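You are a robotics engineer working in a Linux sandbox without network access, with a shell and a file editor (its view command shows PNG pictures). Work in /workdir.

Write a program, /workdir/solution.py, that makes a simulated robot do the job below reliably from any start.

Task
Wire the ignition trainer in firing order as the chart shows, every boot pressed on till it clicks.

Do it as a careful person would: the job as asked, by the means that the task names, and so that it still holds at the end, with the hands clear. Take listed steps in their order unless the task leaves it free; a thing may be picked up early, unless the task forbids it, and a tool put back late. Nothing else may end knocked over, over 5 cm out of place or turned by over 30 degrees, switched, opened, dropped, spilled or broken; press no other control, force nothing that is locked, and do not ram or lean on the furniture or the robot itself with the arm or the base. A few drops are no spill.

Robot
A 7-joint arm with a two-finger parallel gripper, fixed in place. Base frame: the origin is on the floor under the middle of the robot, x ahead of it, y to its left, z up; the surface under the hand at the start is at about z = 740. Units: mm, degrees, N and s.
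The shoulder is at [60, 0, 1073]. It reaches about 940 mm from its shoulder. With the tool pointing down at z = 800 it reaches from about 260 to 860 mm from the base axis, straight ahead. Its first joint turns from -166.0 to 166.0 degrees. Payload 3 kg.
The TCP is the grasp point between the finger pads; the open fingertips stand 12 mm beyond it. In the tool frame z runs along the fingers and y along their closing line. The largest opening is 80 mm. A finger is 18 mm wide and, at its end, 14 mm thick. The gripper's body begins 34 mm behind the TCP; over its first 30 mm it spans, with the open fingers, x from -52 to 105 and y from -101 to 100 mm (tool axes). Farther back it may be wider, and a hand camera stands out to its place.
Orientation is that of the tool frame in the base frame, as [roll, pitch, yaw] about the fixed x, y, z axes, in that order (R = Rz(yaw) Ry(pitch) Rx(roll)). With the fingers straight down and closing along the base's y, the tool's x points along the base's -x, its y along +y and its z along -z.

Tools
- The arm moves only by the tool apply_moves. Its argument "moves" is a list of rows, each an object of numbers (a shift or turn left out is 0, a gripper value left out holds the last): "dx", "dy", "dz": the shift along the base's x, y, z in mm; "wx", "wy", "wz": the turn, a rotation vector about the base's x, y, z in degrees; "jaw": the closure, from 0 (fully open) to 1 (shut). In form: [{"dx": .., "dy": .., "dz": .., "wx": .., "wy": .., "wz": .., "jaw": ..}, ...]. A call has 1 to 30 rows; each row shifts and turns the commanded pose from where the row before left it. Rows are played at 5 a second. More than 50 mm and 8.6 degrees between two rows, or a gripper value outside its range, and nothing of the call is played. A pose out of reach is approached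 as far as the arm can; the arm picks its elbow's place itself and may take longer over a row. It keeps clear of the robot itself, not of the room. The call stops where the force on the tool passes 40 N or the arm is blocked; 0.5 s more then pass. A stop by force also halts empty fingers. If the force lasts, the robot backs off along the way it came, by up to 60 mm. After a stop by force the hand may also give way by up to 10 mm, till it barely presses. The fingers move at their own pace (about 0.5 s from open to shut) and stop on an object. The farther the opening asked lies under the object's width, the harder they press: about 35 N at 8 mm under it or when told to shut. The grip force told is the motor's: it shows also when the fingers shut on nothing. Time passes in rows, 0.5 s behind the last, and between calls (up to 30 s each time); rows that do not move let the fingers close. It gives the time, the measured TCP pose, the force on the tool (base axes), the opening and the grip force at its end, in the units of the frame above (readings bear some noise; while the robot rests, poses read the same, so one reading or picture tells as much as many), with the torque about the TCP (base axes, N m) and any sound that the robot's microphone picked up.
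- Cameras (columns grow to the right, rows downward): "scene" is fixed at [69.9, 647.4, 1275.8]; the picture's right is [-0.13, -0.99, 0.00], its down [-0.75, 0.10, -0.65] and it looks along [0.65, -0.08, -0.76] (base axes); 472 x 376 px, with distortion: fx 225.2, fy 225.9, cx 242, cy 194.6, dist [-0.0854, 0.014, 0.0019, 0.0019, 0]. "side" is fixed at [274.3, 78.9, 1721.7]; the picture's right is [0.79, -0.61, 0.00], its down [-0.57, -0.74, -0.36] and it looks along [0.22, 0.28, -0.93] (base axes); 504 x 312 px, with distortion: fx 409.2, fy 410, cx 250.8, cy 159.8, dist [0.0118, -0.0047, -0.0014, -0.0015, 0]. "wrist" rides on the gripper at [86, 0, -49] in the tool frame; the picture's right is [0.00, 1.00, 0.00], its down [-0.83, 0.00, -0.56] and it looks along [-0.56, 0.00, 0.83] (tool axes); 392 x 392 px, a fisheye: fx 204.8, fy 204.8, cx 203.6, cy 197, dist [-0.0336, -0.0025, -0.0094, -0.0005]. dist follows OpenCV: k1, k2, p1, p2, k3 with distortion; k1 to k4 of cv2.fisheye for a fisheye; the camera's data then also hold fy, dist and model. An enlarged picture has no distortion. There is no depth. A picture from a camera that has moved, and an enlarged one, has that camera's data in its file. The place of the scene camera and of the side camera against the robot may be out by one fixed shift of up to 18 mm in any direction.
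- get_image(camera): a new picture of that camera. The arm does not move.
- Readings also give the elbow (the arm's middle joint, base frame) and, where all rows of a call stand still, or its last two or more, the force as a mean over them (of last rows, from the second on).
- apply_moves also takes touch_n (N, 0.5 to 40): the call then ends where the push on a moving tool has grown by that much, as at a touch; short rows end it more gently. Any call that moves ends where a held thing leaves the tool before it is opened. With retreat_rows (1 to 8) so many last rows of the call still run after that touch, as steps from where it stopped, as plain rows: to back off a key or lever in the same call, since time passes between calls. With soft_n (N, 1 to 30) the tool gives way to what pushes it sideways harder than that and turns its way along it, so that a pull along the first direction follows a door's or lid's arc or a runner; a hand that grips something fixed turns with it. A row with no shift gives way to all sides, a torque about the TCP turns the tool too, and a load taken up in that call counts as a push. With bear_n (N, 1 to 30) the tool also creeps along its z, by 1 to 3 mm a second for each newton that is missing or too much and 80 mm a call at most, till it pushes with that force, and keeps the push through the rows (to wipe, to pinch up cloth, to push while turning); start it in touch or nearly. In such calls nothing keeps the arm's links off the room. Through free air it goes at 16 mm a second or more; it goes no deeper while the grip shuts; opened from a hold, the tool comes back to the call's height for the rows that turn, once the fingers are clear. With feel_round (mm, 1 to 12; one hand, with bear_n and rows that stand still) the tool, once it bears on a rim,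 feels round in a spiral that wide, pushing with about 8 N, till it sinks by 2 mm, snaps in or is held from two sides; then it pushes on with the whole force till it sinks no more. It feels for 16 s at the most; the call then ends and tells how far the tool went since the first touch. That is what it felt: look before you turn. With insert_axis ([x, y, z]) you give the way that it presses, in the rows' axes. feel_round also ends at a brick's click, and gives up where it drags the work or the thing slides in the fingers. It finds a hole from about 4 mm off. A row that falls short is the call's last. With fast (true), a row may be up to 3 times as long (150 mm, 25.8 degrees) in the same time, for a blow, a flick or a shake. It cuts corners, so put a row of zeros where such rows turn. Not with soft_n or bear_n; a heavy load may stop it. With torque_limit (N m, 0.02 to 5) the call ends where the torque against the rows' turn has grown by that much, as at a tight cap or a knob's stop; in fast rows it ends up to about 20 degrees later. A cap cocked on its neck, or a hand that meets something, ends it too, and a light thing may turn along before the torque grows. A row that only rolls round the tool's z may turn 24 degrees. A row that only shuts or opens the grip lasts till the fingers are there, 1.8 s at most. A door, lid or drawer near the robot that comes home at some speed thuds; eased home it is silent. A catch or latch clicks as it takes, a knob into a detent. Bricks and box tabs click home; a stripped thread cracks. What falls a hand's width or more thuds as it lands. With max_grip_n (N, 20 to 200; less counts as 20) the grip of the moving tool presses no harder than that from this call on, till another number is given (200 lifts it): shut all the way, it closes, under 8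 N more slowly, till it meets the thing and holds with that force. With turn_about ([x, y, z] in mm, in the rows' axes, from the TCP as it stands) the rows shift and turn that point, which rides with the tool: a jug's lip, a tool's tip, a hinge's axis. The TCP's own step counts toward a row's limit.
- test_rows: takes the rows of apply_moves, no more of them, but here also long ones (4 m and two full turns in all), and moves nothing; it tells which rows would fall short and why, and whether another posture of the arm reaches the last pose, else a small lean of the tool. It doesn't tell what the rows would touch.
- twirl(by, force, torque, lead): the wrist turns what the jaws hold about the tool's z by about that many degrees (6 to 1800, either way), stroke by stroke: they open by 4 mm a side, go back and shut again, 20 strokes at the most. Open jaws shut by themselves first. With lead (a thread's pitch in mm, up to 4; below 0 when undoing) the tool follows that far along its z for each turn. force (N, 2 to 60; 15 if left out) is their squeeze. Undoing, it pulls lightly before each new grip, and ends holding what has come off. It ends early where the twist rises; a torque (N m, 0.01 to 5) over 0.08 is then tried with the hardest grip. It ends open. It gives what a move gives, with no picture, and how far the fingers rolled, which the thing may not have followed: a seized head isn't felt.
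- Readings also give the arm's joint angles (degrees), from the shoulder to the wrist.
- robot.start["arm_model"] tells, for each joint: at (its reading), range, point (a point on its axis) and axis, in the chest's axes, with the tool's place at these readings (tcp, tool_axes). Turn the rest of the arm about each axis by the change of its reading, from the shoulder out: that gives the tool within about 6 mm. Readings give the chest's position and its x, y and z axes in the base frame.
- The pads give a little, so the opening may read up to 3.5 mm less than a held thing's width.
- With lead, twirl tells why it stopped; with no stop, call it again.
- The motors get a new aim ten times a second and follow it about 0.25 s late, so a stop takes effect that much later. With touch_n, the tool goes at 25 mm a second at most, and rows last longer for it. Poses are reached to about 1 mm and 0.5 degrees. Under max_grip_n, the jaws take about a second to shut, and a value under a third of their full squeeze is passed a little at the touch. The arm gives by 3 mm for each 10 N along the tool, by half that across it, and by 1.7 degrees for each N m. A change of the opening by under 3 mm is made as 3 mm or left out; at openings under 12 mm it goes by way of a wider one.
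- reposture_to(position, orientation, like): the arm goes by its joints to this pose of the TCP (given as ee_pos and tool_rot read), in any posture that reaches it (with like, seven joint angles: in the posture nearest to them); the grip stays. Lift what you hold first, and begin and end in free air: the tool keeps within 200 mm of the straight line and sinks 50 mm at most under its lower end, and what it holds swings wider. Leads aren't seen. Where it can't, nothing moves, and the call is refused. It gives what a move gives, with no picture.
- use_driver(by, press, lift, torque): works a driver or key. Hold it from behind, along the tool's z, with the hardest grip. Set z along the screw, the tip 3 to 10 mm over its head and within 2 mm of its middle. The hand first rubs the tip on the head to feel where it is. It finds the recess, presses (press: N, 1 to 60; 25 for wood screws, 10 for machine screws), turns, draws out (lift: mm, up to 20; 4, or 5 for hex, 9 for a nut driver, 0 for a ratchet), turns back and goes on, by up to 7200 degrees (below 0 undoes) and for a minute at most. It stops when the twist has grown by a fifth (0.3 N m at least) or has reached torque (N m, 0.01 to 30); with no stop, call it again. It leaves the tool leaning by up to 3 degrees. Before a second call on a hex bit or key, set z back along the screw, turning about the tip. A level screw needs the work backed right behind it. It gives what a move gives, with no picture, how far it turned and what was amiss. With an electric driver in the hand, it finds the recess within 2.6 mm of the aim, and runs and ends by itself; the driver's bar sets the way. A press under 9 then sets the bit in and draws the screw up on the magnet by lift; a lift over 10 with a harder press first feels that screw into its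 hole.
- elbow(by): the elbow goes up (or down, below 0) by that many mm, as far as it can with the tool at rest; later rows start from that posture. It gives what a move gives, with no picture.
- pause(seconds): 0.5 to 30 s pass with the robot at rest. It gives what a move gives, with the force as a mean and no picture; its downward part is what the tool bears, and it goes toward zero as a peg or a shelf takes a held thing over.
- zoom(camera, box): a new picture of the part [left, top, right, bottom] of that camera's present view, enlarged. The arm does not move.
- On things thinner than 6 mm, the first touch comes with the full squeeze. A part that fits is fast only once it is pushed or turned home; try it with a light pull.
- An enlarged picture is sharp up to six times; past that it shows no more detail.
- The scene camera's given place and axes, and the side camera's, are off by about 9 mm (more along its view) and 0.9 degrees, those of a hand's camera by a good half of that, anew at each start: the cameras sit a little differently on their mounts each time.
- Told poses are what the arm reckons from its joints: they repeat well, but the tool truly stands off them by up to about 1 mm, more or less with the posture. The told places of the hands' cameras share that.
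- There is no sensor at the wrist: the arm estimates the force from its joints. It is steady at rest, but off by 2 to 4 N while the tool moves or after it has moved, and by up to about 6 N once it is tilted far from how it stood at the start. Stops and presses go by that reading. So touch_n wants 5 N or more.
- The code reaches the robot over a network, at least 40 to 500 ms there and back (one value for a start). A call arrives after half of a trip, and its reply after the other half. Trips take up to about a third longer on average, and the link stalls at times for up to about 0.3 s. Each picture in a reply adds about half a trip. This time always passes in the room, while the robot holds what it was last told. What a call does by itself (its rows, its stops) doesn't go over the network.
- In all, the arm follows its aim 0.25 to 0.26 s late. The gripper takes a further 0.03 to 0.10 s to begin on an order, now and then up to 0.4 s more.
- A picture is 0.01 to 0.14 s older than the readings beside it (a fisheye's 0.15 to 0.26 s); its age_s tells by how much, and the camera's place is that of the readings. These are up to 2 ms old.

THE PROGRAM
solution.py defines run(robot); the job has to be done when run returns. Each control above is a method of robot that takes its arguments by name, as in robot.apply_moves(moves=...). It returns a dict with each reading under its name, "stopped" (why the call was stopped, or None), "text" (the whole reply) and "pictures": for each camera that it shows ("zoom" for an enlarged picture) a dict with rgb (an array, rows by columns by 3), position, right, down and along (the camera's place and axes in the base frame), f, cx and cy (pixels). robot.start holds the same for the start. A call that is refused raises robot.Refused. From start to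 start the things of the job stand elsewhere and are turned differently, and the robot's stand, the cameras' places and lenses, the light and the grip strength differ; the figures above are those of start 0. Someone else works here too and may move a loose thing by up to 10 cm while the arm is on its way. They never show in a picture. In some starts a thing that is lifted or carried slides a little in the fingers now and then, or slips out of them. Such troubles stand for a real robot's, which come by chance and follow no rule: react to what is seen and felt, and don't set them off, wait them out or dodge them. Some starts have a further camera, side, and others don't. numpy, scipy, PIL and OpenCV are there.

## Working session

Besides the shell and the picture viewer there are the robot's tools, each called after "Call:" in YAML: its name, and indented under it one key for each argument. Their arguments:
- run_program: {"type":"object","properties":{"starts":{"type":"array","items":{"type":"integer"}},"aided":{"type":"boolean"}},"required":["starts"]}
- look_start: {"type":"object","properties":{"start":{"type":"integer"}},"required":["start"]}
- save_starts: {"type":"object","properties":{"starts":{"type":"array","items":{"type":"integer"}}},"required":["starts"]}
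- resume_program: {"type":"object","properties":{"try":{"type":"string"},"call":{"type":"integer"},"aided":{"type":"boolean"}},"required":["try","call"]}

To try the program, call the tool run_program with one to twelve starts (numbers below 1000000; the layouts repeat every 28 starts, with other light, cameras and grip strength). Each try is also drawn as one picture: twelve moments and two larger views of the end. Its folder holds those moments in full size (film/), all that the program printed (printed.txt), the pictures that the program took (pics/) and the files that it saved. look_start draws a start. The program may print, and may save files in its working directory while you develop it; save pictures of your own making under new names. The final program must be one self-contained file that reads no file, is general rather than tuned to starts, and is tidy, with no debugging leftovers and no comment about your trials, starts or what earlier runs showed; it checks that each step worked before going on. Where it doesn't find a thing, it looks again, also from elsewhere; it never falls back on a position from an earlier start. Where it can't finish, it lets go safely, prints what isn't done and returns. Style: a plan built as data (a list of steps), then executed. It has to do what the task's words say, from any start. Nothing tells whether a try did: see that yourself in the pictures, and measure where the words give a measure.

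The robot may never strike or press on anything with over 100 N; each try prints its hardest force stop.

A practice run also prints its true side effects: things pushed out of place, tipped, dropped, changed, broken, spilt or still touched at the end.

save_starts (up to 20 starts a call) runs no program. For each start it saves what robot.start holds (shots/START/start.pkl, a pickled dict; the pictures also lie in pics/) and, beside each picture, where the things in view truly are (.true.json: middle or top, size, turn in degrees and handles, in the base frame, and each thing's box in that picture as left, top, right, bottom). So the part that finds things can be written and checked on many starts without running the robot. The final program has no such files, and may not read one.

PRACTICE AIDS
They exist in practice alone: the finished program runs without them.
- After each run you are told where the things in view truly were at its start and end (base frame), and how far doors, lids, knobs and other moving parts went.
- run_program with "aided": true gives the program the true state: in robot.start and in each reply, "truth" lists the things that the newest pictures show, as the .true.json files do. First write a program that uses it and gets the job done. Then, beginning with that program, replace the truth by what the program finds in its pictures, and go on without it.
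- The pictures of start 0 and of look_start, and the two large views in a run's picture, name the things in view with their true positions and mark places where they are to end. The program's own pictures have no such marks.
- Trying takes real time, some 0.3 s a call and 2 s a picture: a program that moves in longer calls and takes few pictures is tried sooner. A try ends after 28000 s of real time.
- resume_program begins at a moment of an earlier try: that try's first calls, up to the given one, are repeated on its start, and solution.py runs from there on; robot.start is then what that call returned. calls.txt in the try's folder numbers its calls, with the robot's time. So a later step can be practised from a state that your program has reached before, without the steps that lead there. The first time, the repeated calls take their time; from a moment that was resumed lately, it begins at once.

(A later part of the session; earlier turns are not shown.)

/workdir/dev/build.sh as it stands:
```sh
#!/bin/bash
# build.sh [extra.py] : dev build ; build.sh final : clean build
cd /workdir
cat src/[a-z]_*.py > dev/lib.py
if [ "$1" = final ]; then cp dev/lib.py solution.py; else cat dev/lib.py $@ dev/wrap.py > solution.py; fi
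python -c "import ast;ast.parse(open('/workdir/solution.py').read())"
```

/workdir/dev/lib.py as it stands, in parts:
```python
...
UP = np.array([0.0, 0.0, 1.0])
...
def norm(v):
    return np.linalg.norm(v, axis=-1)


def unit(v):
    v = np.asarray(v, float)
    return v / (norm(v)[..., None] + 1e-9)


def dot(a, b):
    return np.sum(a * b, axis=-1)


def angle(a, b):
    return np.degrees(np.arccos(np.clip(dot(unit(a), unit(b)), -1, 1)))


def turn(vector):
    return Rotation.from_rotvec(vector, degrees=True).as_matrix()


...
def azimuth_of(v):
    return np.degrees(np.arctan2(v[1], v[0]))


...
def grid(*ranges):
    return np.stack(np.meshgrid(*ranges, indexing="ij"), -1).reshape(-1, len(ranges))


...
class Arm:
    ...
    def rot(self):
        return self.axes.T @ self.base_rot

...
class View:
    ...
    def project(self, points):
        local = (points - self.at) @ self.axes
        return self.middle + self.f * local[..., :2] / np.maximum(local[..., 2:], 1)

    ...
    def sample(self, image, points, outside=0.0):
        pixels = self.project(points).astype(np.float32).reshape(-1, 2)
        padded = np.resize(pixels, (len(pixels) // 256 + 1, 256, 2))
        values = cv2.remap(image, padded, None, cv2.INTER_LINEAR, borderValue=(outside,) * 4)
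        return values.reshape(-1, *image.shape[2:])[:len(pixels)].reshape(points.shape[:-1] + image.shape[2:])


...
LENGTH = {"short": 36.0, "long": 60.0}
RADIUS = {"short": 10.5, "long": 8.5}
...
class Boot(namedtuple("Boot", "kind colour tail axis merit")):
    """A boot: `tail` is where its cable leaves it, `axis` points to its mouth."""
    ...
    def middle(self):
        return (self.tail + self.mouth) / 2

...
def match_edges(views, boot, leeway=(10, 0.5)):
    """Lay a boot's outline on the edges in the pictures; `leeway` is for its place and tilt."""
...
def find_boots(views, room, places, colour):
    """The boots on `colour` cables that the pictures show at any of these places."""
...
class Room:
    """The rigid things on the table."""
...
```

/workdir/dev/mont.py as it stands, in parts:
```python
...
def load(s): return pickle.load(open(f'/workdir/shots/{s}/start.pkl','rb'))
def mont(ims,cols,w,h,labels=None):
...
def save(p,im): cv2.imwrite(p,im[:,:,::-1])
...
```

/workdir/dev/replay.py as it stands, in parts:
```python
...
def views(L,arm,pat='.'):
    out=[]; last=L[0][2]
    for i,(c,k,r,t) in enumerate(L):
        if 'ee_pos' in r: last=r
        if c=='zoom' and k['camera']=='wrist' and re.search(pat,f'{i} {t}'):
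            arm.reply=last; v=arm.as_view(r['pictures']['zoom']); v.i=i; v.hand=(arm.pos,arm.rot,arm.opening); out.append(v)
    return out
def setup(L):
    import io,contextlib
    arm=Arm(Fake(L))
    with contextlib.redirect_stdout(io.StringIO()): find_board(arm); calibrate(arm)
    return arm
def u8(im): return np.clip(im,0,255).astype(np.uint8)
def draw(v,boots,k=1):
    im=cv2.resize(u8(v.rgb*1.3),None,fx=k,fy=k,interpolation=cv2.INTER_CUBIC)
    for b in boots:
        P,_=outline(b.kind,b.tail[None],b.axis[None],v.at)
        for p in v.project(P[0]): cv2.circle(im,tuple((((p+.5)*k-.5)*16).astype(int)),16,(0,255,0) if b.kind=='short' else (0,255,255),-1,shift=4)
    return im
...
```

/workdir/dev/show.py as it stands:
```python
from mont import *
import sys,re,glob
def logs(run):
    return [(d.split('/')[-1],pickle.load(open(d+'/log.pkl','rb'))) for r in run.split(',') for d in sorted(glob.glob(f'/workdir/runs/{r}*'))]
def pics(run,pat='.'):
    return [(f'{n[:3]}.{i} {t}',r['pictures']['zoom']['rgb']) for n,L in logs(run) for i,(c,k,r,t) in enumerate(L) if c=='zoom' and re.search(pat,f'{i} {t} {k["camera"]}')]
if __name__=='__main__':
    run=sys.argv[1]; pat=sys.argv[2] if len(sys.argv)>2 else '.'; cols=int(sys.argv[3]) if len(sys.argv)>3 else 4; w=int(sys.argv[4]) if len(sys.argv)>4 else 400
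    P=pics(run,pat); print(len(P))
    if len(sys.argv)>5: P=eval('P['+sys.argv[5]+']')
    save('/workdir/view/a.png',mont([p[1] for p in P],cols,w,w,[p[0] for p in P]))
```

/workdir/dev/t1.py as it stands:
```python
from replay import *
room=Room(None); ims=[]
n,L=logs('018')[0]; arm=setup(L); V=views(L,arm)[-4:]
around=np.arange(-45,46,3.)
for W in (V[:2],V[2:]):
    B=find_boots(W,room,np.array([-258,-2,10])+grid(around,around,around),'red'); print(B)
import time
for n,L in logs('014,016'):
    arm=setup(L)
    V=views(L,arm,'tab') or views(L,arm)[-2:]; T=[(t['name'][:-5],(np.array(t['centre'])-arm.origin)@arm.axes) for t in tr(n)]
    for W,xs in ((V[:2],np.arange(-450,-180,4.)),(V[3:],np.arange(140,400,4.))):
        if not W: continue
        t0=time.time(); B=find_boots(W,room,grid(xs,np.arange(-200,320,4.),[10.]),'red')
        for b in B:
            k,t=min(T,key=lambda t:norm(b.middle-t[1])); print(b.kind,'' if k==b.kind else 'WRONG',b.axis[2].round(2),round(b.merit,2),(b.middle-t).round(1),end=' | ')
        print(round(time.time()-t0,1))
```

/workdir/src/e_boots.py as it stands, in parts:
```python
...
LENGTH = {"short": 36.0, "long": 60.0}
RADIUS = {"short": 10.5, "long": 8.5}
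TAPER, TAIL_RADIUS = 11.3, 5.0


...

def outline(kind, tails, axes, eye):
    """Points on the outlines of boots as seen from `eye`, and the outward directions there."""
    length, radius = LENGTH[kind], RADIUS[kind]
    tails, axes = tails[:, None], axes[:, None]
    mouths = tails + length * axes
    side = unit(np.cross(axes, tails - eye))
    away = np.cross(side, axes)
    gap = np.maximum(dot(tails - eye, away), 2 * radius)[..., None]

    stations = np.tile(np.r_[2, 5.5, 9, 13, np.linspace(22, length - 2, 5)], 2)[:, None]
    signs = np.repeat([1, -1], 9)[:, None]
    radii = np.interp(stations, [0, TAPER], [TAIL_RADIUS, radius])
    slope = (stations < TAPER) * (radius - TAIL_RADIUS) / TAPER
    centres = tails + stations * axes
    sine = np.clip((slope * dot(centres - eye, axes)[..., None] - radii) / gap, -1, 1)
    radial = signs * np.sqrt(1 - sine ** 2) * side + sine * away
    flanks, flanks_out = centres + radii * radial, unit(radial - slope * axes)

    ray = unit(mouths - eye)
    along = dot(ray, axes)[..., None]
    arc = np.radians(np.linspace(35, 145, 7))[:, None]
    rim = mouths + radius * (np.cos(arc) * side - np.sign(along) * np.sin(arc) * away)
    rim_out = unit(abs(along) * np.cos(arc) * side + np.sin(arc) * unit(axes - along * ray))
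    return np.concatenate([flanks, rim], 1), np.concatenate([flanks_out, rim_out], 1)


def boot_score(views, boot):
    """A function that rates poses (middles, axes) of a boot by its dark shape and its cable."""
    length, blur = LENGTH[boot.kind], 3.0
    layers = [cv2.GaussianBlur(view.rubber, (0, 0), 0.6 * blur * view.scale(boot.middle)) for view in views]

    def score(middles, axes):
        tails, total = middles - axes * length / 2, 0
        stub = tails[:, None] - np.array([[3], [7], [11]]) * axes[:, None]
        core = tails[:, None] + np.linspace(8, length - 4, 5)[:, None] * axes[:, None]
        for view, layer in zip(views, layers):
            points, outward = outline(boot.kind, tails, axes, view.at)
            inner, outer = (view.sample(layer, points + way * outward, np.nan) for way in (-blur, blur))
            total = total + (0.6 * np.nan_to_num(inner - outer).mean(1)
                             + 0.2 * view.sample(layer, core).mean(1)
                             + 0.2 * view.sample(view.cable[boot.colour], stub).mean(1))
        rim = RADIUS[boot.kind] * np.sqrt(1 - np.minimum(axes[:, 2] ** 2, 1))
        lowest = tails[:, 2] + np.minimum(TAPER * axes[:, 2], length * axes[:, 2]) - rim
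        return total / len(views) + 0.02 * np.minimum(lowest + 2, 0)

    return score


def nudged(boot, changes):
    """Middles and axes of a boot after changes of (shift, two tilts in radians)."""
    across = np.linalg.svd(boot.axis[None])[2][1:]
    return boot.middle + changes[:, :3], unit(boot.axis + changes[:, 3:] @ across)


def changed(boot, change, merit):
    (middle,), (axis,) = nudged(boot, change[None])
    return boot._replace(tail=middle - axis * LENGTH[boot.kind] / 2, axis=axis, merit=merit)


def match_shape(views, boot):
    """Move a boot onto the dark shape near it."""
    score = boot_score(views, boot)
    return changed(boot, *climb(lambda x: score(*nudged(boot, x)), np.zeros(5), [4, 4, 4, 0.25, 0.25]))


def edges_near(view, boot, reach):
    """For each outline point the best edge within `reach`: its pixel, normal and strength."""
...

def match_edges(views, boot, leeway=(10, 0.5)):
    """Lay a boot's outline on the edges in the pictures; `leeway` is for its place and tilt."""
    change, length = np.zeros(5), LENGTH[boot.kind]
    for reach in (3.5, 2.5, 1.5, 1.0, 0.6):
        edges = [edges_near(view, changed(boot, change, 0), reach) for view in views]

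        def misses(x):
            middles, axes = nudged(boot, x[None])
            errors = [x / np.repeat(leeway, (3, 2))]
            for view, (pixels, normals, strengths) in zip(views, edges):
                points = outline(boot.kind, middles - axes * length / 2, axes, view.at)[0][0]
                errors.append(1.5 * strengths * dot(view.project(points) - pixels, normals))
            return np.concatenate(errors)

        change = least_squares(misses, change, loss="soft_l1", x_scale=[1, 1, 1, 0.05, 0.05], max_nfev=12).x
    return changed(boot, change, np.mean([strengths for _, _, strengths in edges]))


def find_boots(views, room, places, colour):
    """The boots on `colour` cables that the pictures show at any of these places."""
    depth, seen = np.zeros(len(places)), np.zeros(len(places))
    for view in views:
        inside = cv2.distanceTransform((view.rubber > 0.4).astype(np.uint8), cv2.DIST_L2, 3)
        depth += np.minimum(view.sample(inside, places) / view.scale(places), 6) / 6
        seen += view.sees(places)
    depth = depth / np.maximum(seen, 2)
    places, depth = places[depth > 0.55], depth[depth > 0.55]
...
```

View /workdir/view/a.png

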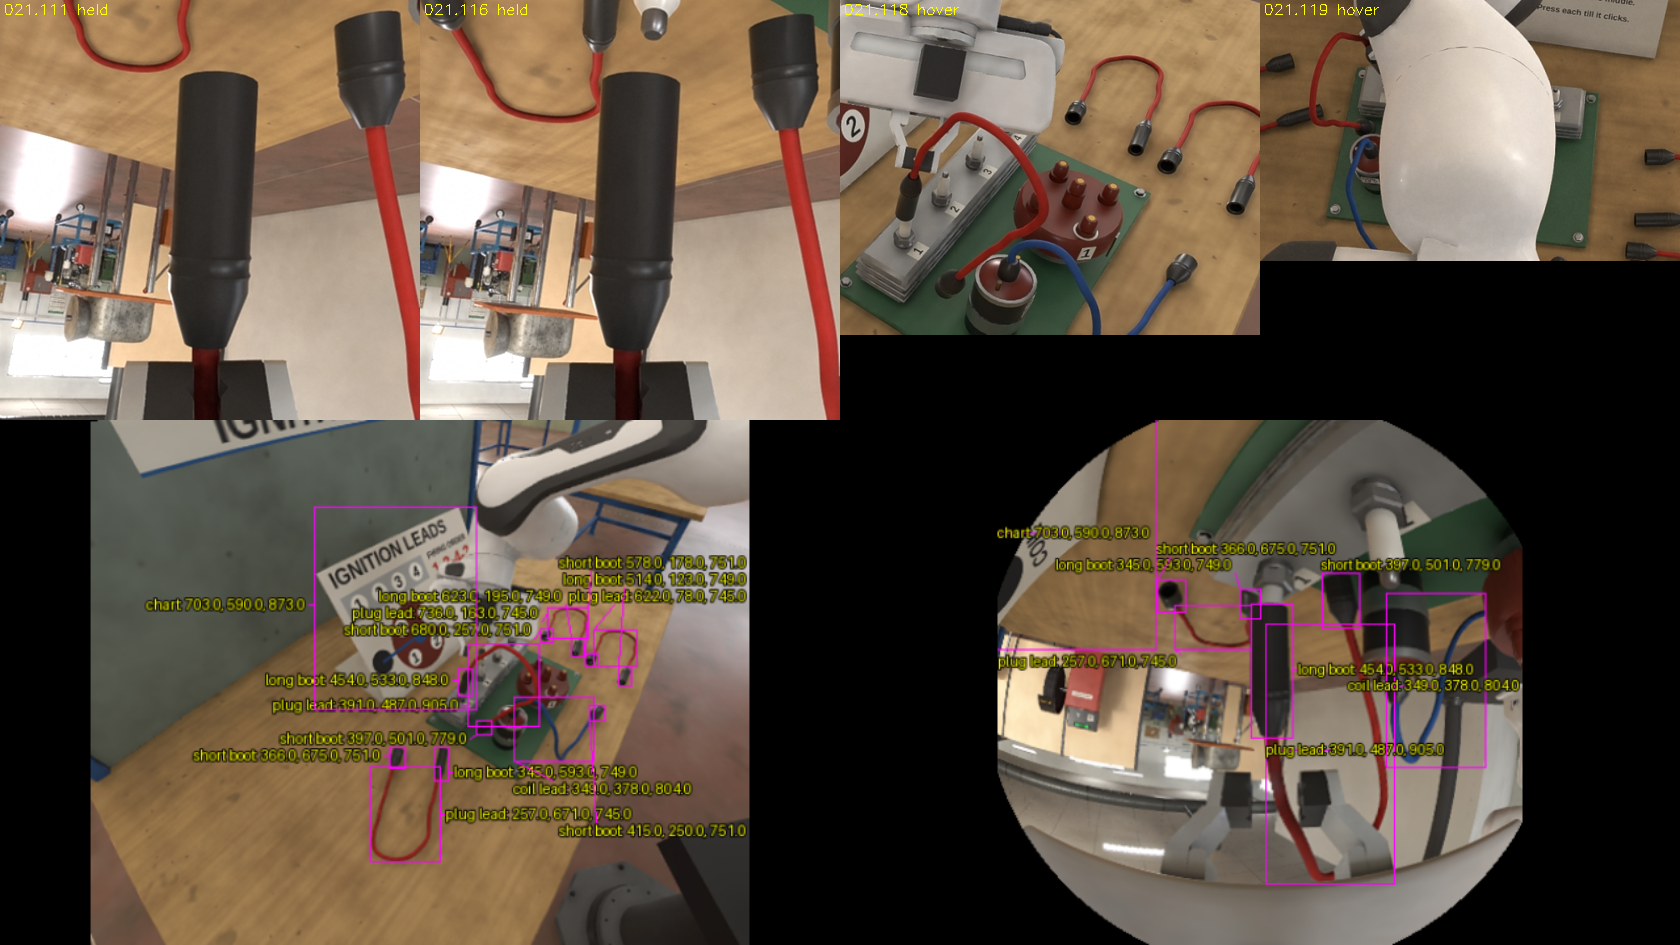

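```bash
cd /workdir/dev; cat > t3.py <<'E'
from replay import *
n,L=logs('021')[0]; arm=setup(L); V=views(L,arm)
for v in V[-8:]:
    T=[t for t in L[v.i][2].get('truth',[]) if 'boot' in t['name']]
    print(v.i,v.rgb.shape,round(v.f),[(t) for t in T if 'long' in t['name']][:1])
ims=[u8(v.rgb*1.5) for v in V[-7:]]
n,L=logs('019')[0]; arm=setup(L); ims+=[u8(v.rgb*1.5) for v in views(L,arm,'held')][:1]
save('/workdir/view/a.png',mont(ims,4,450,450))
E
python t3.py
```

```text
39 (392, 392, 3) 428 [{'name': 'long boot', 'centre': [251.0, 469.0, 749.0], 'size': [18.0, 18.0, 60.0], 'yaw': 66.0, 'tilt': 90, 'foot_top_z': [740.0, 758.0]}]
42 (392, 392, 3) 423 [{'name': 'long boot', 'centre': [251.0, 469.0, 749.0], 'size': [18.0, 18.0, 60.0], 'yaw': 66.0, 'tilt': 90, 'foot_top_z': [740.0, 758.0]}]
55 (392, 392, 3) 458 [{'name': 'long boot', 'centre': [430.0, 540.0, 991.0], 'size': [18.0, 18.0, 60.0], 'yaw': 75.0, 'tilt': 8, 'foot_top_z': [959.0, 1022.0]}]
67 (392, 392, 3) 443 [{'name': 'long boot', 'centre': [429.0, 544.0, 991.0], 'size': [18.0, 18.0, 60.0], 'yaw': 123.0, 'tilt': 9, 'foot_top_z': [960.0, 1023.0]}]
79 (392, 392, 3) 428 [{'name': 'long boot', 'centre': [421.0, 541.0, 989.0], 'size': [18.0, 18.0, 60.0], 'yaw': 145.0, 'tilt': 17, 'foot_top_z': [957.0, 1021.0]}]
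91 (392, 392, 3) 423 [{'name': 'long boot', 'centre': [419.0, 544.0, 988.0], 'size': [18.0, 18.0, 60.0], 'yaw': 126.0, 'tilt': 9, 'foot_top_z': [957.0, 1020.0]}]
111 (392, 392, 3) 426 [{'name': 'long boot', 'centre': [449.0, 537.0, 923.0], 'size': [18.0, 18.0, 60.0], 'yaw': 129.0, 'tilt': 10, 'foot_top_z': [892.0, 955.0]}]
116 (392, 392, 3) 427 [{'name': 'long boot', 'centre': [449.0, 537.0, 875.0], 'size': [18.0, 18.0, 60.0], 'yaw': 127.0, 'tilt': 10, 'foot_top_z': [843.0, 907.0]}]
```

```bash
cd /workdir/dev; cat > t3.py <<'E'
from replay import *
cases=[]
for run in ('021','019'):
    n,L=logs(run)[0]; arm=setup(L); V=views(L,arm)
    for v in V:
        if v.hand[2]>9: continue
        T=[t for t in L[v.i][2].get('truth',[]) if 'boot' in t['name']]
        t=min(T,key=lambda t:norm((np.array(t['centre'])-arm.origin)@arm.axes-v.hand[0]))
        cases.append((v,t,(np.array(t['centre'])-arm.origin)@arm.axes))
def fit(v,t,c):
    kind=t['name'][:-5]; pos,rot,_=v.hand; ax=rot@unit([.8,0,.6])
    b=Boot(kind,'red',c-ax*LENGTH[kind]/2,ax,0)
    return match_edges([v],match_edges([v],b))
ims=[]
for v,t,c in cases[1::2]:
    b=fit(v,t,c); ims.append(draw(v,[b],2))
save('/workdir/view/a.png',mont(ims,2,780,780))
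for rl,taper,tr_ in ((8.5,11.3,5),(8.25,11.3,5),(8.75,11.3,5),(8.5,13,5),(8.5,13,4.5),(8.5,15,5)):
    lib.RADIUS['long']=rl; lib.TAPER=taper; lib.TAIL_RADIUS=tr_; print(rl,taper,tr_)
    for v,t,c in cases[::1 if taper==11.3 and rl==8.5 else 3]:
        b=fit(v,t,c); print('   ',v.i,b.kind,((b.middle-c)@v.axes).round(1),angle(b.axis,-UP).round(1),t['tilt'],round(azimuth_of(b.axis)-45)%360,t['yaw'],round(b.merit,3))
E
python t3.py
```

```text
8.5 11.3 5
    55 long [-0.9  2.1 -9.1] 36.3 8 342 75.0 0.614
    67 long [ 0.1  0.4 -1.2] 13.2 9 353 123.0 0.771
    79 long [ 0.1  0.3 -1.2] 20.1 17 25 145.0 0.768
    91 long [-0.   0.4 -1.4] 13.9 9 356 126.0 0.762
    111 long [ 0.6  0.3 -1.3] 14.4 10 0 129.0 0.773
    116 long [ 0.2 -0.1 -0.6] 13.0 10 359 127.0 0.752
    52 short [ 0.5 -0.1  0.2] 8.4 7 351 -133.0 0.767
    55 short [ 0.4 -0.2  1.1] 8.0 8 239 98.0 0.758
8.25 11.3 5
    55 long [ 0.4 -0.  -1.6] 13.7 8 320 75.0 0.622
    91 long [-0.1  0.8 -3.1] 17.8 9 354 126.0 0.762
    52 short [ 0.5 -0.1  0.2] 8.4 7 351 -133.0 0.767
8.75 11.3 5
    55 long [-0.8  1.6 -7.7] 34.1 8 341 75.0 0.602
    91 long [ 0.  -0.   0.1] 11.3 9 358 126.0 0.76
    52 short [ 0.5 -0.1  0.2] 8.4 7 351 -133.0 0.767
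8.5 13 5
    55 long [-0.9  2.2 -9.6] 35.1 8 341 75.0 0.611
    91 long [-0.1  0.6 -2.1] 13.1 9 356 126.0 0.761
    52 short [ 0.6  0.1 -0.5] 7.4 7 358 -133.0 0.765
8.5 13 4.5
    55 long [ -1.    2.2 -10.2] 32.9 8 341 75.0 0.605
    91 long [-0.1  0.8 -2.7] 11.4 9 358 126.0 0.76
    52 short [ 0.6  0.4 -1.3] 5.9 7 12 -133.0 0.739
8.5 15 5
    55 long [ -1.    2.3 -10.4] 34.4 8 341 75.0 0.614
    91 long [-0.1  1.  -3.6] 10.6 9 0 126.0 0.734
    52 short [ 0.6  0.5 -1.8] 5.3 7 21 -133.0 0.734
```

View /workdir/view/a.png

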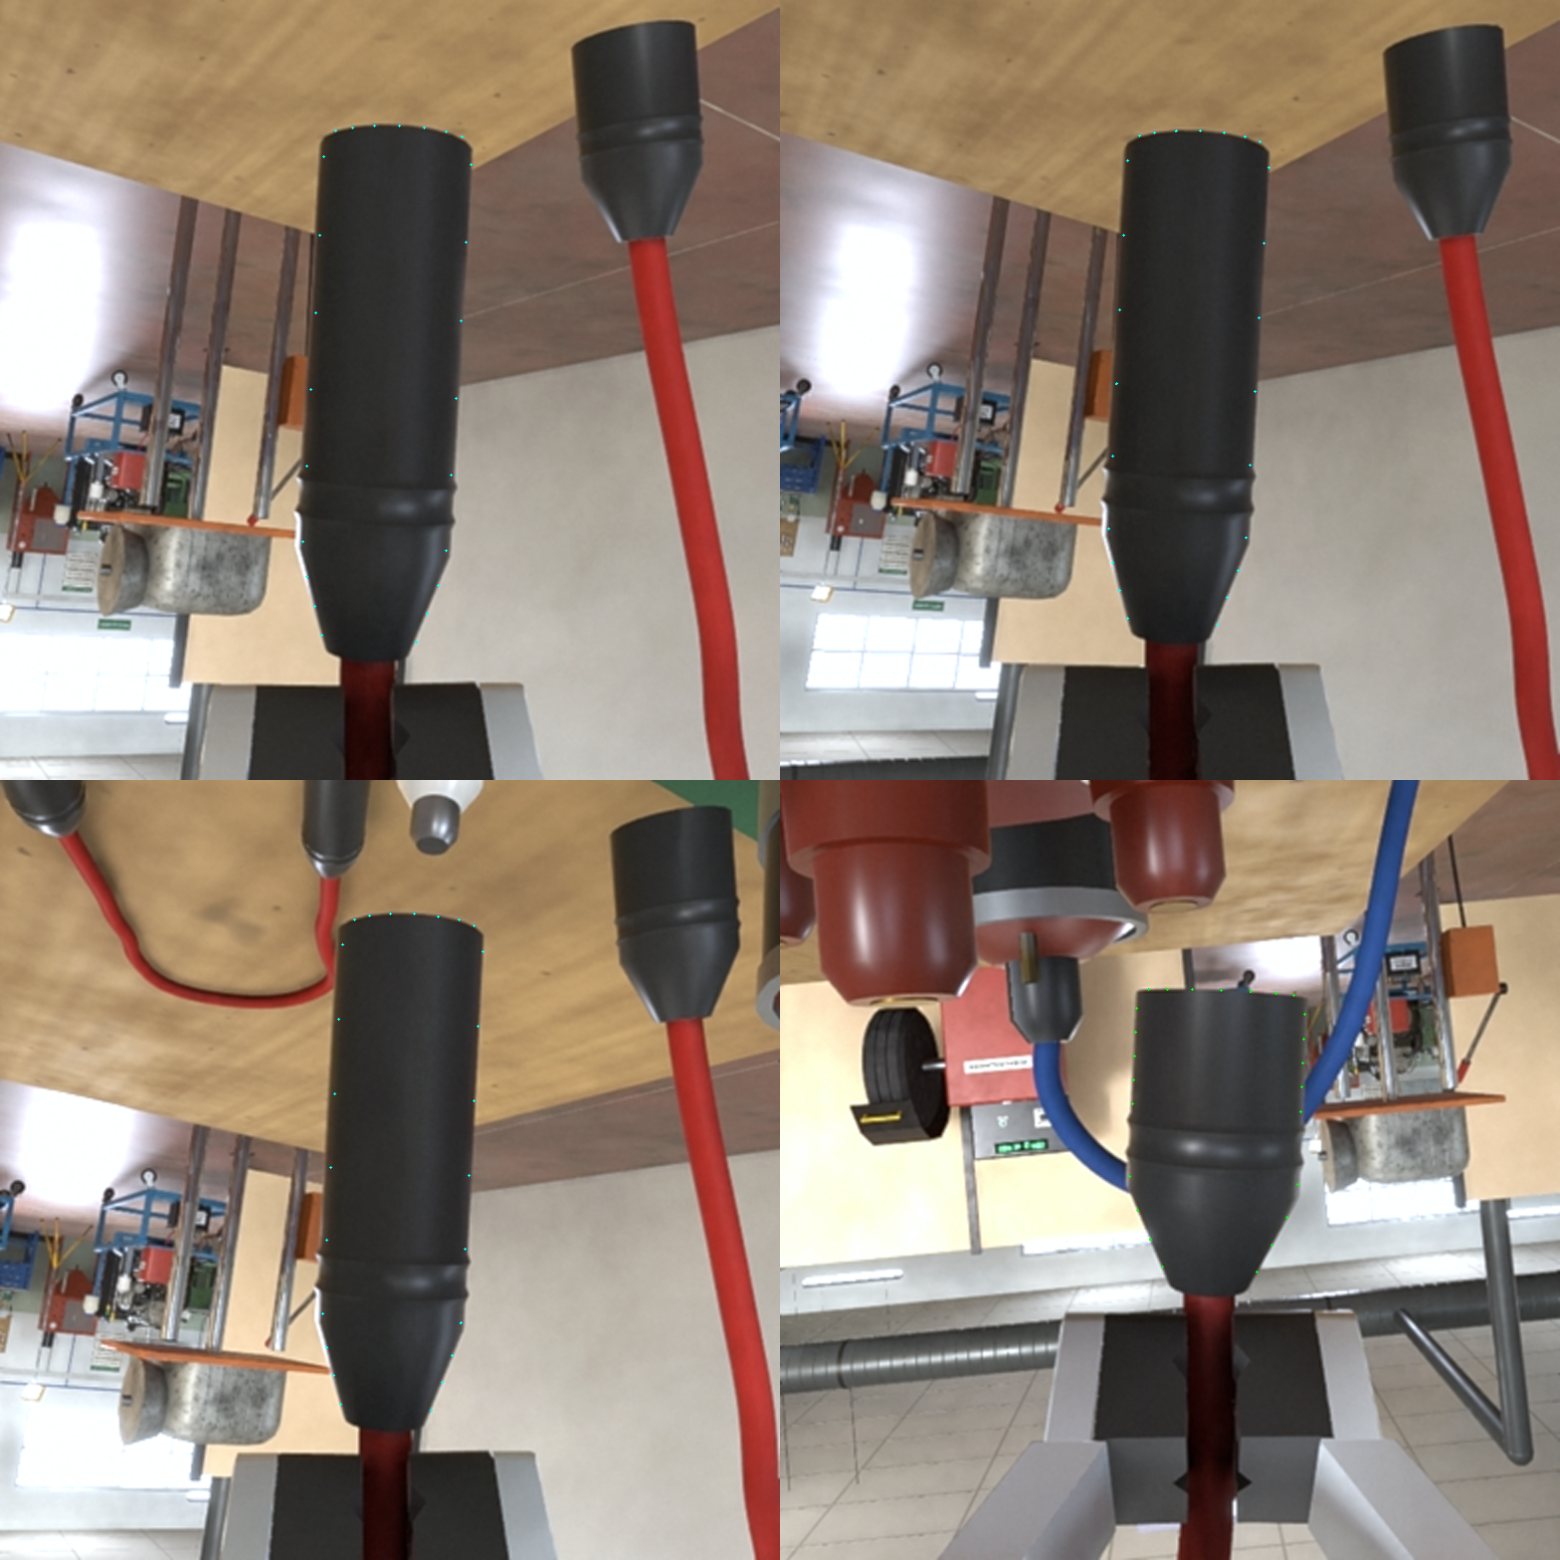

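```bash
cd /workdir/dev; cat > t4.py <<'E'
from replay import *
from scipy.ndimage import map_coordinates
cases=[]
for run in ('021','019'):
    n,L=logs(run)[0]; arm=setup(L); V=views(L,arm)
    for v in V:
        if v.hand[2]>9 or v.i==55 and run=='021': continue
        T=[t for t in L[v.i][2].get('truth',[]) if 'boot' in t['name']]
        t=min(T,key=lambda t:norm((np.array(t['centre'])-arm.origin)@arm.axes-v.hand[0]))
        cases.append((v,t,(np.array(t['centre'])-arm.origin)@arm.axes))
import matplotlib; matplotlib.use('Agg'); import matplotlib.pyplot as plt
fig,ax=plt.subplots(2,1,figsize=(16,12))
for v,t,c in cases:
    kind=t['name'][:-5]; pos,rot,_=v.hand; a=rot@unit([.8,0,.6]); Ln=LENGTH[kind]
    b=match_edges([v],match_edges([v],Boot(kind,'red',c-a*Ln/2,a,0)))
    ray=unit(b.middle-v.at); mid=b.middle+ray*dot(c-b.middle,ray)
    side=unit(np.cross(b.axis,ray)); cands=[turn(side*k)@b.axis for k in np.arange(-8,8,.1)]
    a=min(cands,key=lambda x:abs(angle(x,-UP)-t['tilt'])+0.02*angle(x,b.axis)); tail=mid-a*Ln/2
    away=np.cross(side,a); away*=np.sign(dot(away,ray)); gap=dot(tail-v.at,away)
    s=np.arange(-2,Ln+2,.25); r=np.arange(3,12.5,.02)
    for sg in (1,-1):
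        sine=-r/gap; P=tail+s[:,None,None]*a+r[None,:,None]*(sg*np.sqrt(1-sine**2)[:,None]*side+sine[:,None]*away)
        I=v.sample(v.smooth,P); g=norm(I[:,16:]-I[:,:-16]); ax[int(kind=='short')].plot(s,r[8:-8][g.argmax(1)],'.',ms=2)
    if 1:
        ss=np.arange(-6,Ln+6,.05); 
        for rr,end in ((3.5,0),(RADIUS[kind],Ln)):
          I=v.sample(v.smooth,tail+ss[:,None]*a-away*(4.7 if end==0 else rr)); g=norm(I[10:]-I[:-10])*(abs(ss[5:-5]-end)<4); print(kind,end,ss[5:-5][g.argmax()].round(2),end=' ')
        print()
for a in ax: a.grid(); a.set_yticks(np.arange(3,12.5,.5))
plt.tight_layout(); plt.savefig('/workdir/view/a.png')
E
python t4.py
```

```text
Traceback (most recent call last):
  File "/workdir/dev/t4.py", line 11, in <module>
    import matplotlib; matplotlib.use('Agg'); import matplotlib.pyplot as plt
    ^^^^^^^^^^^^^^^^^
ModuleNotFoundError: No module named 'matplotlib'
```

```bash
cd /workdir/dev; python - <<'E'
s=open('t4.py').read()
s=s.replace("import matplotlib; matplotlib.use('Agg'); import matplotlib.pyplot as plt\nfig,ax=plt.subplots(2,1,figsize=(16,12))","R={'long':[],'short':[]}")
s=s.replace("ax[int(kind=='short')].plot(s,r[8:-8][g.argmax(1)],'.',ms=2)","R[kind].append(r[8:-8][g.argmax(1)])")
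s=s[:s.index('for a in ax')]+'''
for k in R:
    A=np.array(R[k]); s=np.arange(-2,LENGTH[k]+2,.25); print(k)
    m=(np.median(A[0::2],0)+np.median(A[1::2],0))/2
    print(' '.join(f'{a:.0f}:{b:.2f}' for a,b in zip(s[::4],m[::4])))
'''
open('t4.py','w').write(s)
E
python t4.py
```

```text
long 0 0.55 long 60.0 60.5 
long 0 0.55 long 60.0 60.45 
long 0 0.55 long 60.0 60.55 
long 0 0.3 long 60.0 60.5 
long 0 0.35 long 60.0 60.2 
short 0 -0.15 short 36.0 35.75 
short 0 -0.05 short 36.0 35.85 
long
-2:3.72 -1:3.77 0:4.51 1:5.08 2:5.42 3:5.76 4:6.07 5:6.40 6:6.76 7:7.08 8:7.40 9:7.73 10:8.06 11:8.42 12:8.75 13:8.84 14:8.87 15:8.84 16:9.06 17:9.23 18:9.00 19:8.93 20:9.06 21:9.24 22:9.92 23:9.05 24:9.05 25:9.03 26:10.48 27:10.03 28:10.01 29:10.02 30:8.95 31:8.96 32:8.99 33:8.98 34:8.95 35:8.98 36:8.98 37:9.01 38:9.05 39:9.05 40:9.04 41:9.11 42:9.04 43:9.06 44:9.06 45:9.06 46:9.07 47:9.06 48:9.06 49:9.13 50:9.04 51:9.06 52:9.04 53:9.02 54:9.03 55:9.05 56:9.04 57:9.02 58:9.05 59:9.06 60:9.04 61:8.80
short
-2:3.22 -1:4.33 0:5.56 1:5.87 2:6.25 3:6.64 4:6.97 5:7.42 6:7.88 7:8.34 8:9.56 9:9.28 10:10.09 11:10.19 12:10.92 13:10.57 14:10.59 15:10.77 16:10.85 17:10.49 18:10.60 19:10.71 20:10.95 21:10.78 22:10.95 23:10.50 24:10.49 25:10.61 26:10.69 27:10.75 28:10.91 29:10.97 30:10.95 31:10.89 32:10.46 33:10.55 34:10.74 35:10.49 36:10.64 37:5.90
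```

```bash
cd /workdir; python - <<'E'
s=open('src/e_boots.py').read()
s=s.replace('''RADIUS = {"short": 10.5, "long": 8.5}
TAPER, TAIL_RADIUS = 11.3, 5.0
''','''RADIUS = {"short": 11.0, "long": 9.0}
TAPER = 12.2            # over this length the tail narrows to half the radius
CABLE_RADIUS = 3.5
''')
a=s.index('def outline'); b=s.index('def boot_score')
s=s[:a]+'''def outline(kind, tails, axes, eye, sheen=0.3):
    """Points on the outlines of boots as seen from `eye`, and the outward directions there.

    The flanks lie `sheen` inside the true ones, since rubber shines at a grazing angle.
    """
    length, radius = LENGTH[kind], RADIUS[kind]
    tails, axes = tails[:, None], axes[:, None]
    side = unit(np.cross(axes, tails - eye))
    away = np.cross(side, axes)
    gap = np.maximum(dot(tails - eye, away), 2 * radius)[..., None]

    stations = np.tile(np.r_[2, 6, 10, 14, np.linspace(23, length - 2, 5)], 2)[:, None]
    signs = np.repeat([1, -1], 9)[:, None]
    radii = np.interp(stations, [0, TAPER], [0.52 * radius, radius]) - sheen
    slope = (stations < TAPER) * 0.48 * radius / TAPER
    centres = tails + stations * axes
    sine = np.clip((slope * dot(centres - eye, axes)[..., None] - radii) / gap, -1, 1)
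    radial = signs * np.sqrt(1 - sine ** 2) * side + sine * away
    flanks = centres + radii * radial, unit(radial - slope * axes)

    def rim(centre, out, size, arc, far):
        ray, arc = unit(centre - eye), np.radians(arc)[:, None]
        along = dot(ray, out)[..., None]
        return (centre + size * (np.cos(arc) * side + far * np.sin(arc) * away),
                unit(-far * along * np.cos(arc) * side + np.sin(arc) * unit(out - along * ray)))

    mouths = tails + length * axes
    mouth_shows, tail_shows = dot(eye - mouths, axes)[..., None] > 0, dot(tails - eye, axes)[..., None] > 0
    mouth = rim(mouths, axes, radius, np.linspace(35, 145, 7), np.where(mouth_shows, 1, -1))
    tail = rim(tails, -axes, np.where(tail_shows, CABLE_RADIUS, 0.52 * radius), np.linspace(60, 120, 4), -1)
    return [np.concatenate(parts, 1) for parts in zip(flanks, mouth, tail)]


'''+s[b:]
a=s.index('def match_edges'); b=s.index('def find_boots')
s=s[:a]+'''def match_edges(views, boot, leeway=(10, 0.5)):
    """Lay a boot's outline on the edges in the pictures; `leeway` is for its place and tilt."""
    x, length = np.zeros(6), LENGTH[boot.kind]
    for reach in (3.5, 2.5, 1.5, 1.0, 0.6):
        edges = [edges_near(view, changed(boot, x[:5], 0), reach) for view in views]

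        def misses(x):
            middles, axes = nudged(boot, x[None, :5])
            errors = [x / np.repeat([*leeway, 0.3], (3, 2, 1))]
            for view, (pixels, normals, strengths) in zip(views, edges):
                points = outline(boot.kind, middles - axes * length / 2, axes, view.at, 0.3 + x[5])[0][0]
                errors.append(1.5 * strengths * dot(view.project(points) - pixels, normals))
            return np.concatenate(errors)

        x = least_squares(misses, x, loss="soft_l1", x_scale=[1, 1, 1, 0.05, 0.05, 0.3], max_nfev=12).x
    return changed(boot, x[:5], np.mean([strengths for _, _, strengths in edges]))


'''+s[b:]
open('src/e_boots.py','w').write(s)
E
dev/build.sh; cd dev; cat > t3.py <<'E'
from replay import *
cases=[]
for run in sys.argv[1].split(','):
  for n,L in logs(run):
    arm=setup(L); V=views(L,arm)
    for v in V:
        if v.hand[2]>9: continue
        T=[t for t in L[v.i][2].get('truth',[]) if 'boot' in t['name']]
        t=min(T,key=lambda t:norm((np.array(t['centre'])-arm.origin)@arm.axes-v.hand[0]))
        cases.append((v,t,(np.array(t['centre'])-arm.origin)@arm.axes))
def fit(v,t,c):
    kind=t['name'][:-5]; pos,rot,_=v.hand; ax=rot@unit([.7,0,.7])
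    b=Boot(kind,'red',pos+ax*16,ax,0)
    return match_edges([v],match_shape([v],b))
ims=[]
for v,t,c in cases:
    b=fit(v,t,c); print('   ',v.i,b.kind,((b.middle-c)@v.axes).round(1),angle(b.axis,-UP).round(1),t['tilt'],round(b.merit,3)); ims.append(draw(v,[b],1))
save('/workdir/view/a.png',mont(ims,4,400,400))
E
python t3.py 021,019; python t1.py
```

```text
    55 long [ 0.4 -0.9 -0.3] 6.2 8 0.583
    67 long [ 0.2 -0.1  0.2] 7.5 9 0.71
    79 long [ 0.1 -0.2  0.3] 15.7 17 0.699
    91 long [ 0.1 -0.1 -0. ] 7.3 9 0.686
    111 long [ 0.6 -0.1 -0.1] 8.1 10 0.708
    116 long [ 0.2 -0.3  0. ] 8.1 10 0.687
    52 short [0.5 0.  0.7] 7.6 7 0.723
    55 short [ 0.4 -0.1  1.7] 7.8 8 0.701
[Boot(kind='short', colour='red', tail=array([-274.64,   -8.5 ,    7.18]), axis=array([0.92, 0.32, 0.21]), merit=np.float32(0.5299215))]
[Boot(kind='short', colour='red', tail=array([-274.74,   -8.39,    6.41]), axis=array([0.92, 0.32, 0.21]), merit=np.float32(0.53626883))]
long  0.07 0.64 [-1.  -3.1 -0. ] | short  0.11 0.64 [-0.7 -2.7 -3.1] | long  0.1 0.63 [ 0.7 -2.  -3.1] | short  0.15 0.63 [ 1.  -0.8 -5.7] | 1.6
short  0.31 0.63 [-0.3 -2.2 -4.1] | short  0.09 0.63 [-0.7 -0.1 -2.6] | long  0.09 0.62 [-0.5 -0.3 -1.4] | long  0.11 0.62 [-2.3 -1.6 -1.5] | 1.6
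long  0.01 0.74 [-0.3  0.5  1.4] | long  0.02 0.72 [-0.2  1.2  1.8] | short  0.09 0.72 [0.4 1.7 1.8] | short  0.09 0.72 [0.9 0.8 2. ] | 1.4
short  0.14 0.72 [ 2.2  0.8 -2.6] | long  0.01 0.71 [ 0.9 -0.1 -0.3] | long  0.04 0.71 [0.6 0.2 1.6] | short  0.01 0.67 [ 1.2 -0.4  0.1] | 1.6
long  0.0 0.68 [ 0.5 -0.3  1.3] | long  -0.04 0.64 [ 0.2 -0.5  0.9] | short  -0.0 0.64 [ 0.5 -0.3  1.2] | short  -0.12 0.62 [-0.3  0.3 -1.3] | 1.5
short  -0.16 0.69 [ 2.4  1.5 -2.5] | long  0.06 0.69 [ 1.2 -1.   1.5] | short  0.07 0.69 [-0.2 -0.8  1.5] | long  0.03 0.68 [0.4 0.  1.5] | 2.1
long  -0.0 0.7 [-0.3  0.8 -1. ] | short  0.02 0.7 [-0.   1.9 -2.1] | long  0.03 0.69 [ 0.6 -0.9  0.1] | short  0.06 0.69 [ 0.2  0.1 -0.7] | 1.3
short  0.01 0.71 [ 0.9  1.5 -1.6] | long  -0.05 0.7 [ 2.  -0.9 -3.7] | short  0.1 0.7 [ 1.   0.9 -2.5] | long  0.09 0.68 [ 2.   1.3 -2.3] | 1.4
short  -0.05 0.69 [-1.7  0.1 -1.8] | long  0.02 0.69 [-1.4  0.2 -0.8] | long  0.04 0.67 [-1.5 -0.6 -0.4] | short  0.05 0.65 [-1.4 -0.8 -1. ] | 1.7
```

```bash
cd /workdir/dev; cat > t5.py <<'E'
from replay import *
room=Room(None); ims=[]
for run in ('019','021'):
    n,L=logs(run)[0]; arm=setup(L); V=[v for v in views(L,arm) if 20<v.hand[2]<30][:2]
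    c=V[0].hand[0]/2+V[1].hand[0]/2+[38,12,-50]
    around=np.arange(-45,46,3.)
    B=find_boots(V,room,c+grid(around,around,around),'red'); print(B)
    ims+=[draw(v,B,2) for v in V]
save('/workdir/view/a.png',mont(ims,2,700,700))
E
python t5.py
```

```text
[Boot(kind='short', colour='red', tail=array([-274.73,   -8.33,    6.48]), axis=array([0.92, 0.32, 0.22]), merit=np.float32(0.53629196))]
[Boot(kind='long', colour='red', tail=array([-252.6 ,  -89.3 ,    9.21]), axis=array([ 0.95,  0.33, -0.01]), merit=np.float32(0.6014801))]
```

View /workdir/view/a.png

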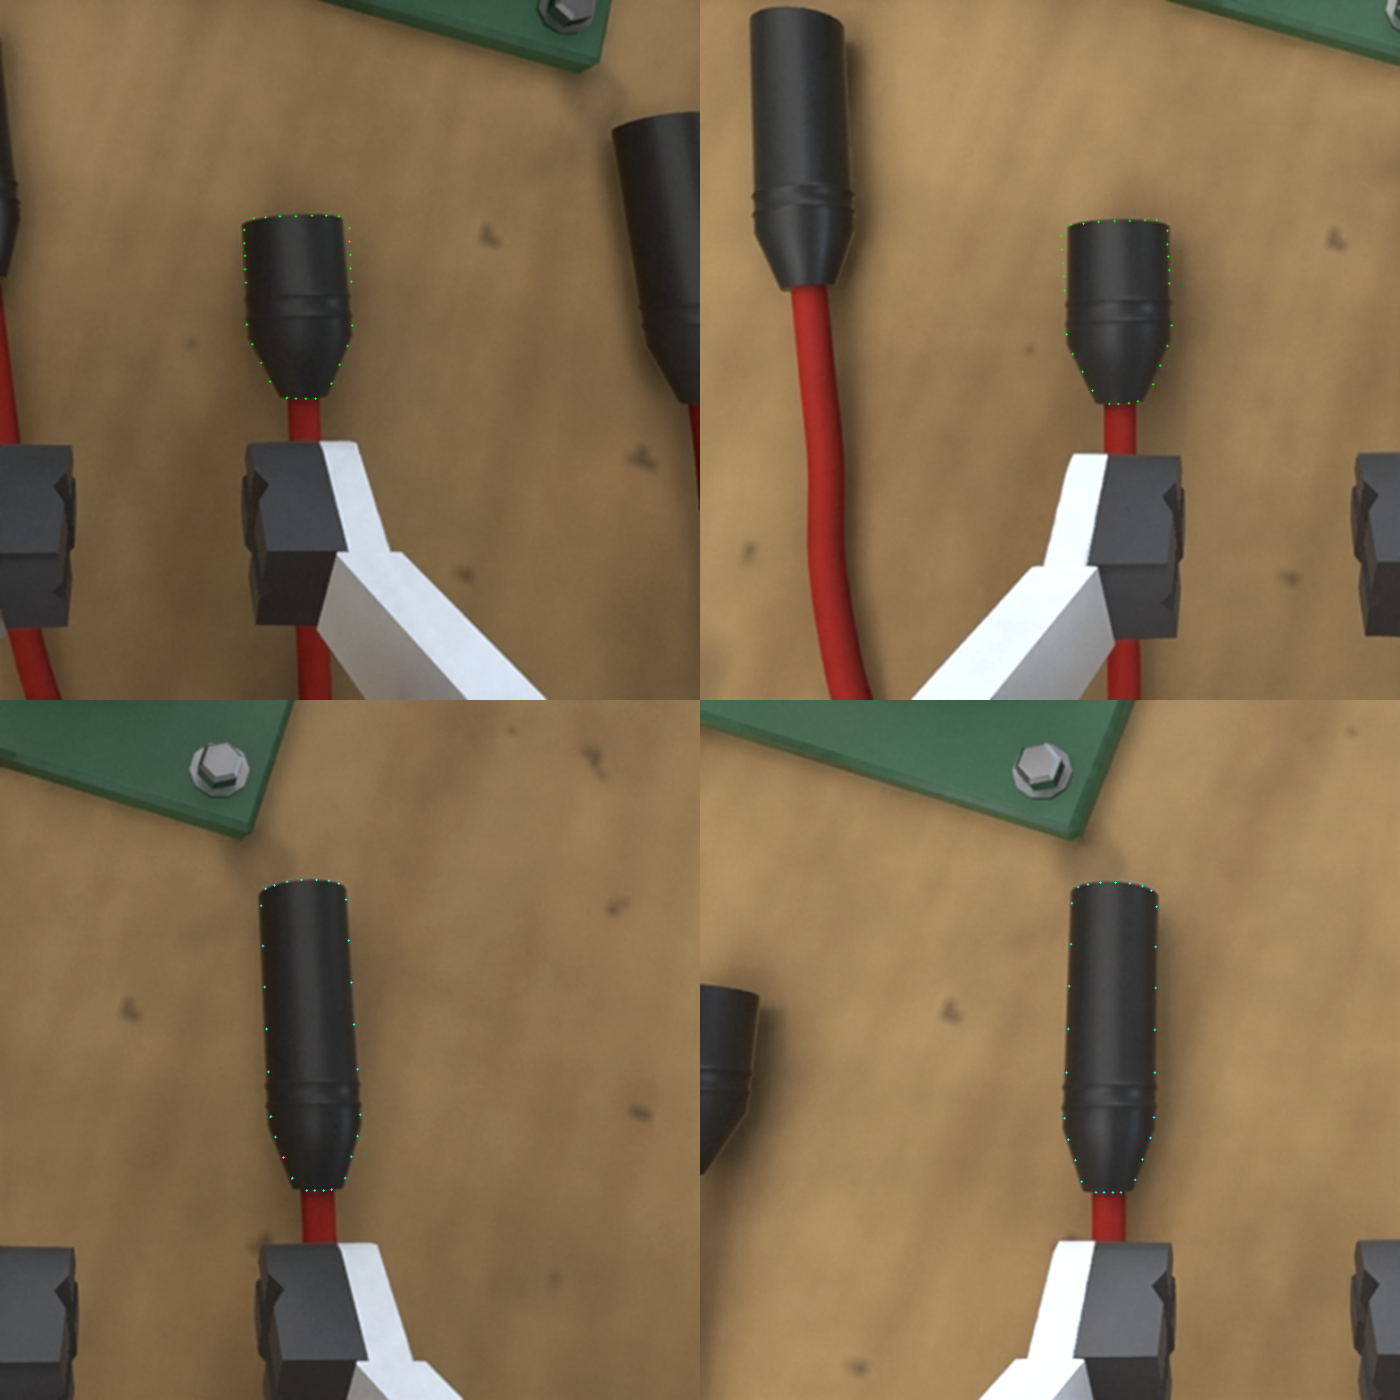

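```bash
cd /workdir; python - <<'E'
import json,glob,collections
c=collections.Counter()
for f in glob.glob('shots/*/pics/000_scene.true.json'):
    for t in json.load(open(f))['things']:
        if 'boot' in t['name']: c[(t['name'],tuple(t['size']),t['centre'][2],t.get('tilt'),tuple(t.get('foot_top_z',())))]+=1
for k,v in c.most_common(): print(k,v)
E
```

```text
('short boot', (22.0, 22.0, 36.0), 751.0, 90, (740.0, 762.0)) 137
('long boot', (18.0, 18.0, 60.0), 749.0, 90, (740.0, 758.0)) 108
('long boot', (18.0, 18.0, 60.0), 750.0, 88, (739.0, 761.0)) 1
('short boot', (22.0, 22.0, 36.0), 751.0, 90, (739.0, 762.0)) 1
('long boot', (18.0, 18.0, 60.0), 749.0, 90, (740.0, 759.0)) 1
('short boot', (22.0, 22.0, 36.0), 751.0, 91, (739.0, 762.0)) 1
('long boot', (18.0, 18.0, 60.0), 751.0, 87, (739.0, 763.0)) 1
('long boot', (18.0, 18.0, 60.0), 750.0, 87, (739.0, 762.0)) 1
('short boot', (22.0, 22.0, 36.0), 751.0, 90, (739.0, 763.0)) 1
```

```bash
cd /workdir/dev; cat > t6.py <<'E'
from replay import *
room=Room(None); ims=[]
for run in ('019','021'):
    n,L=logs(run)[0]; arm=setup(L); V=[v for v in views(L,arm) if 20<v.hand[2]<30][:2]
    c=V[0].hand[0]/2+V[1].hand[0]/2+[38,12,-50]
    around=np.arange(-45,46,3.)
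    b=find_boots(V,room,c+grid(around,around,around),'red')[0]; Ln=LENGTH[b.kind]
    a=unit(b.axis*[1,1,0]); tail=np.r_[b.middle[:2],RADIUS[b.kind]]-a*Ln/2
    for v in V:
        ray=unit(b.middle-v.at); side=unit(np.cross(a,ray)); away=np.cross(side,a); away*=np.sign(dot(away,ray)); gap=dot(tail-v.at,away)
        s=np.arange(0,Ln+2,2.); r=np.arange(3,12.5,.02); R=[]
        for sg in (1,-1):
            sine=-r/gap; P=tail+s[:,None,None]*a+r[None,:,None]*(sg*np.sqrt(1-sine**2)[:,None]*side+sine[:,None]*away)
            I=v.sample(v.smooth,P); g=norm(I[:,16:]-I[:,:-16]); R.append(r[8:-8][g.argmax(1)])
        print(b.kind,np.mean(R,0).round(1))
        ss=np.arange(-6,Ln+6,.05); I=v.sample(v.smooth,tail+ss[:,None]*a-away*RADIUS[b.kind]); g=norm(I[10:]-I[:-10])*(abs(ss[5:-5]-Ln)<5); e=ss[5:-5][g.argmax()]
        I=v.sample(v.smooth,tail+ss[:,None]*a-away*5); g=norm(I[10:]-I[:-10])*(abs(ss[5:-5])<5); print('len',e-ss[5:-5][g.argmax()], dot(ray,a))
E
python t6.py
```

```text
short [ 5.   5.9  6.8  7.9  8.8  9.9 10.5 10.5 10.5 10.4 10.6 10.6 10.5 10.5 10.5 10.5 10.4 10.4  9.9]
len 35.74999999999987 0.04145381502845777
short [ 5.   6.   6.8  7.9  8.8  9.9 10.4 10.5 10.5 10.5 10.6 10.4 10.4 10.4 10.5 10.5 10.5 10.5  9.8]
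len 35.74999999999987 0.05664570340129566
long [4.8 5.5 6.2 6.9 7.6 8.4 9.  9.  9.2 8.9 9.2 8.9 8.9 8.8 9.  9.  8.9 8.9 9.1 8.9 9.  9.  8.8 9.  9.  8.9 8.9 9.1 9.  9.  9. ]
len 59.79999999999979 0.1255147600361539
long [4.9 5.3 6.1 6.9 7.6 8.2 8.9 9.  9.3 8.9 9.3 9.  9.  8.8 8.8 8.9 8.9 8.9 8.9 8.8 8.8 9.  9.  9.1 8.9 8.9 9.  9.  9.  9.  9.1]
len 59.94999999999979 0.12526824128761982
```

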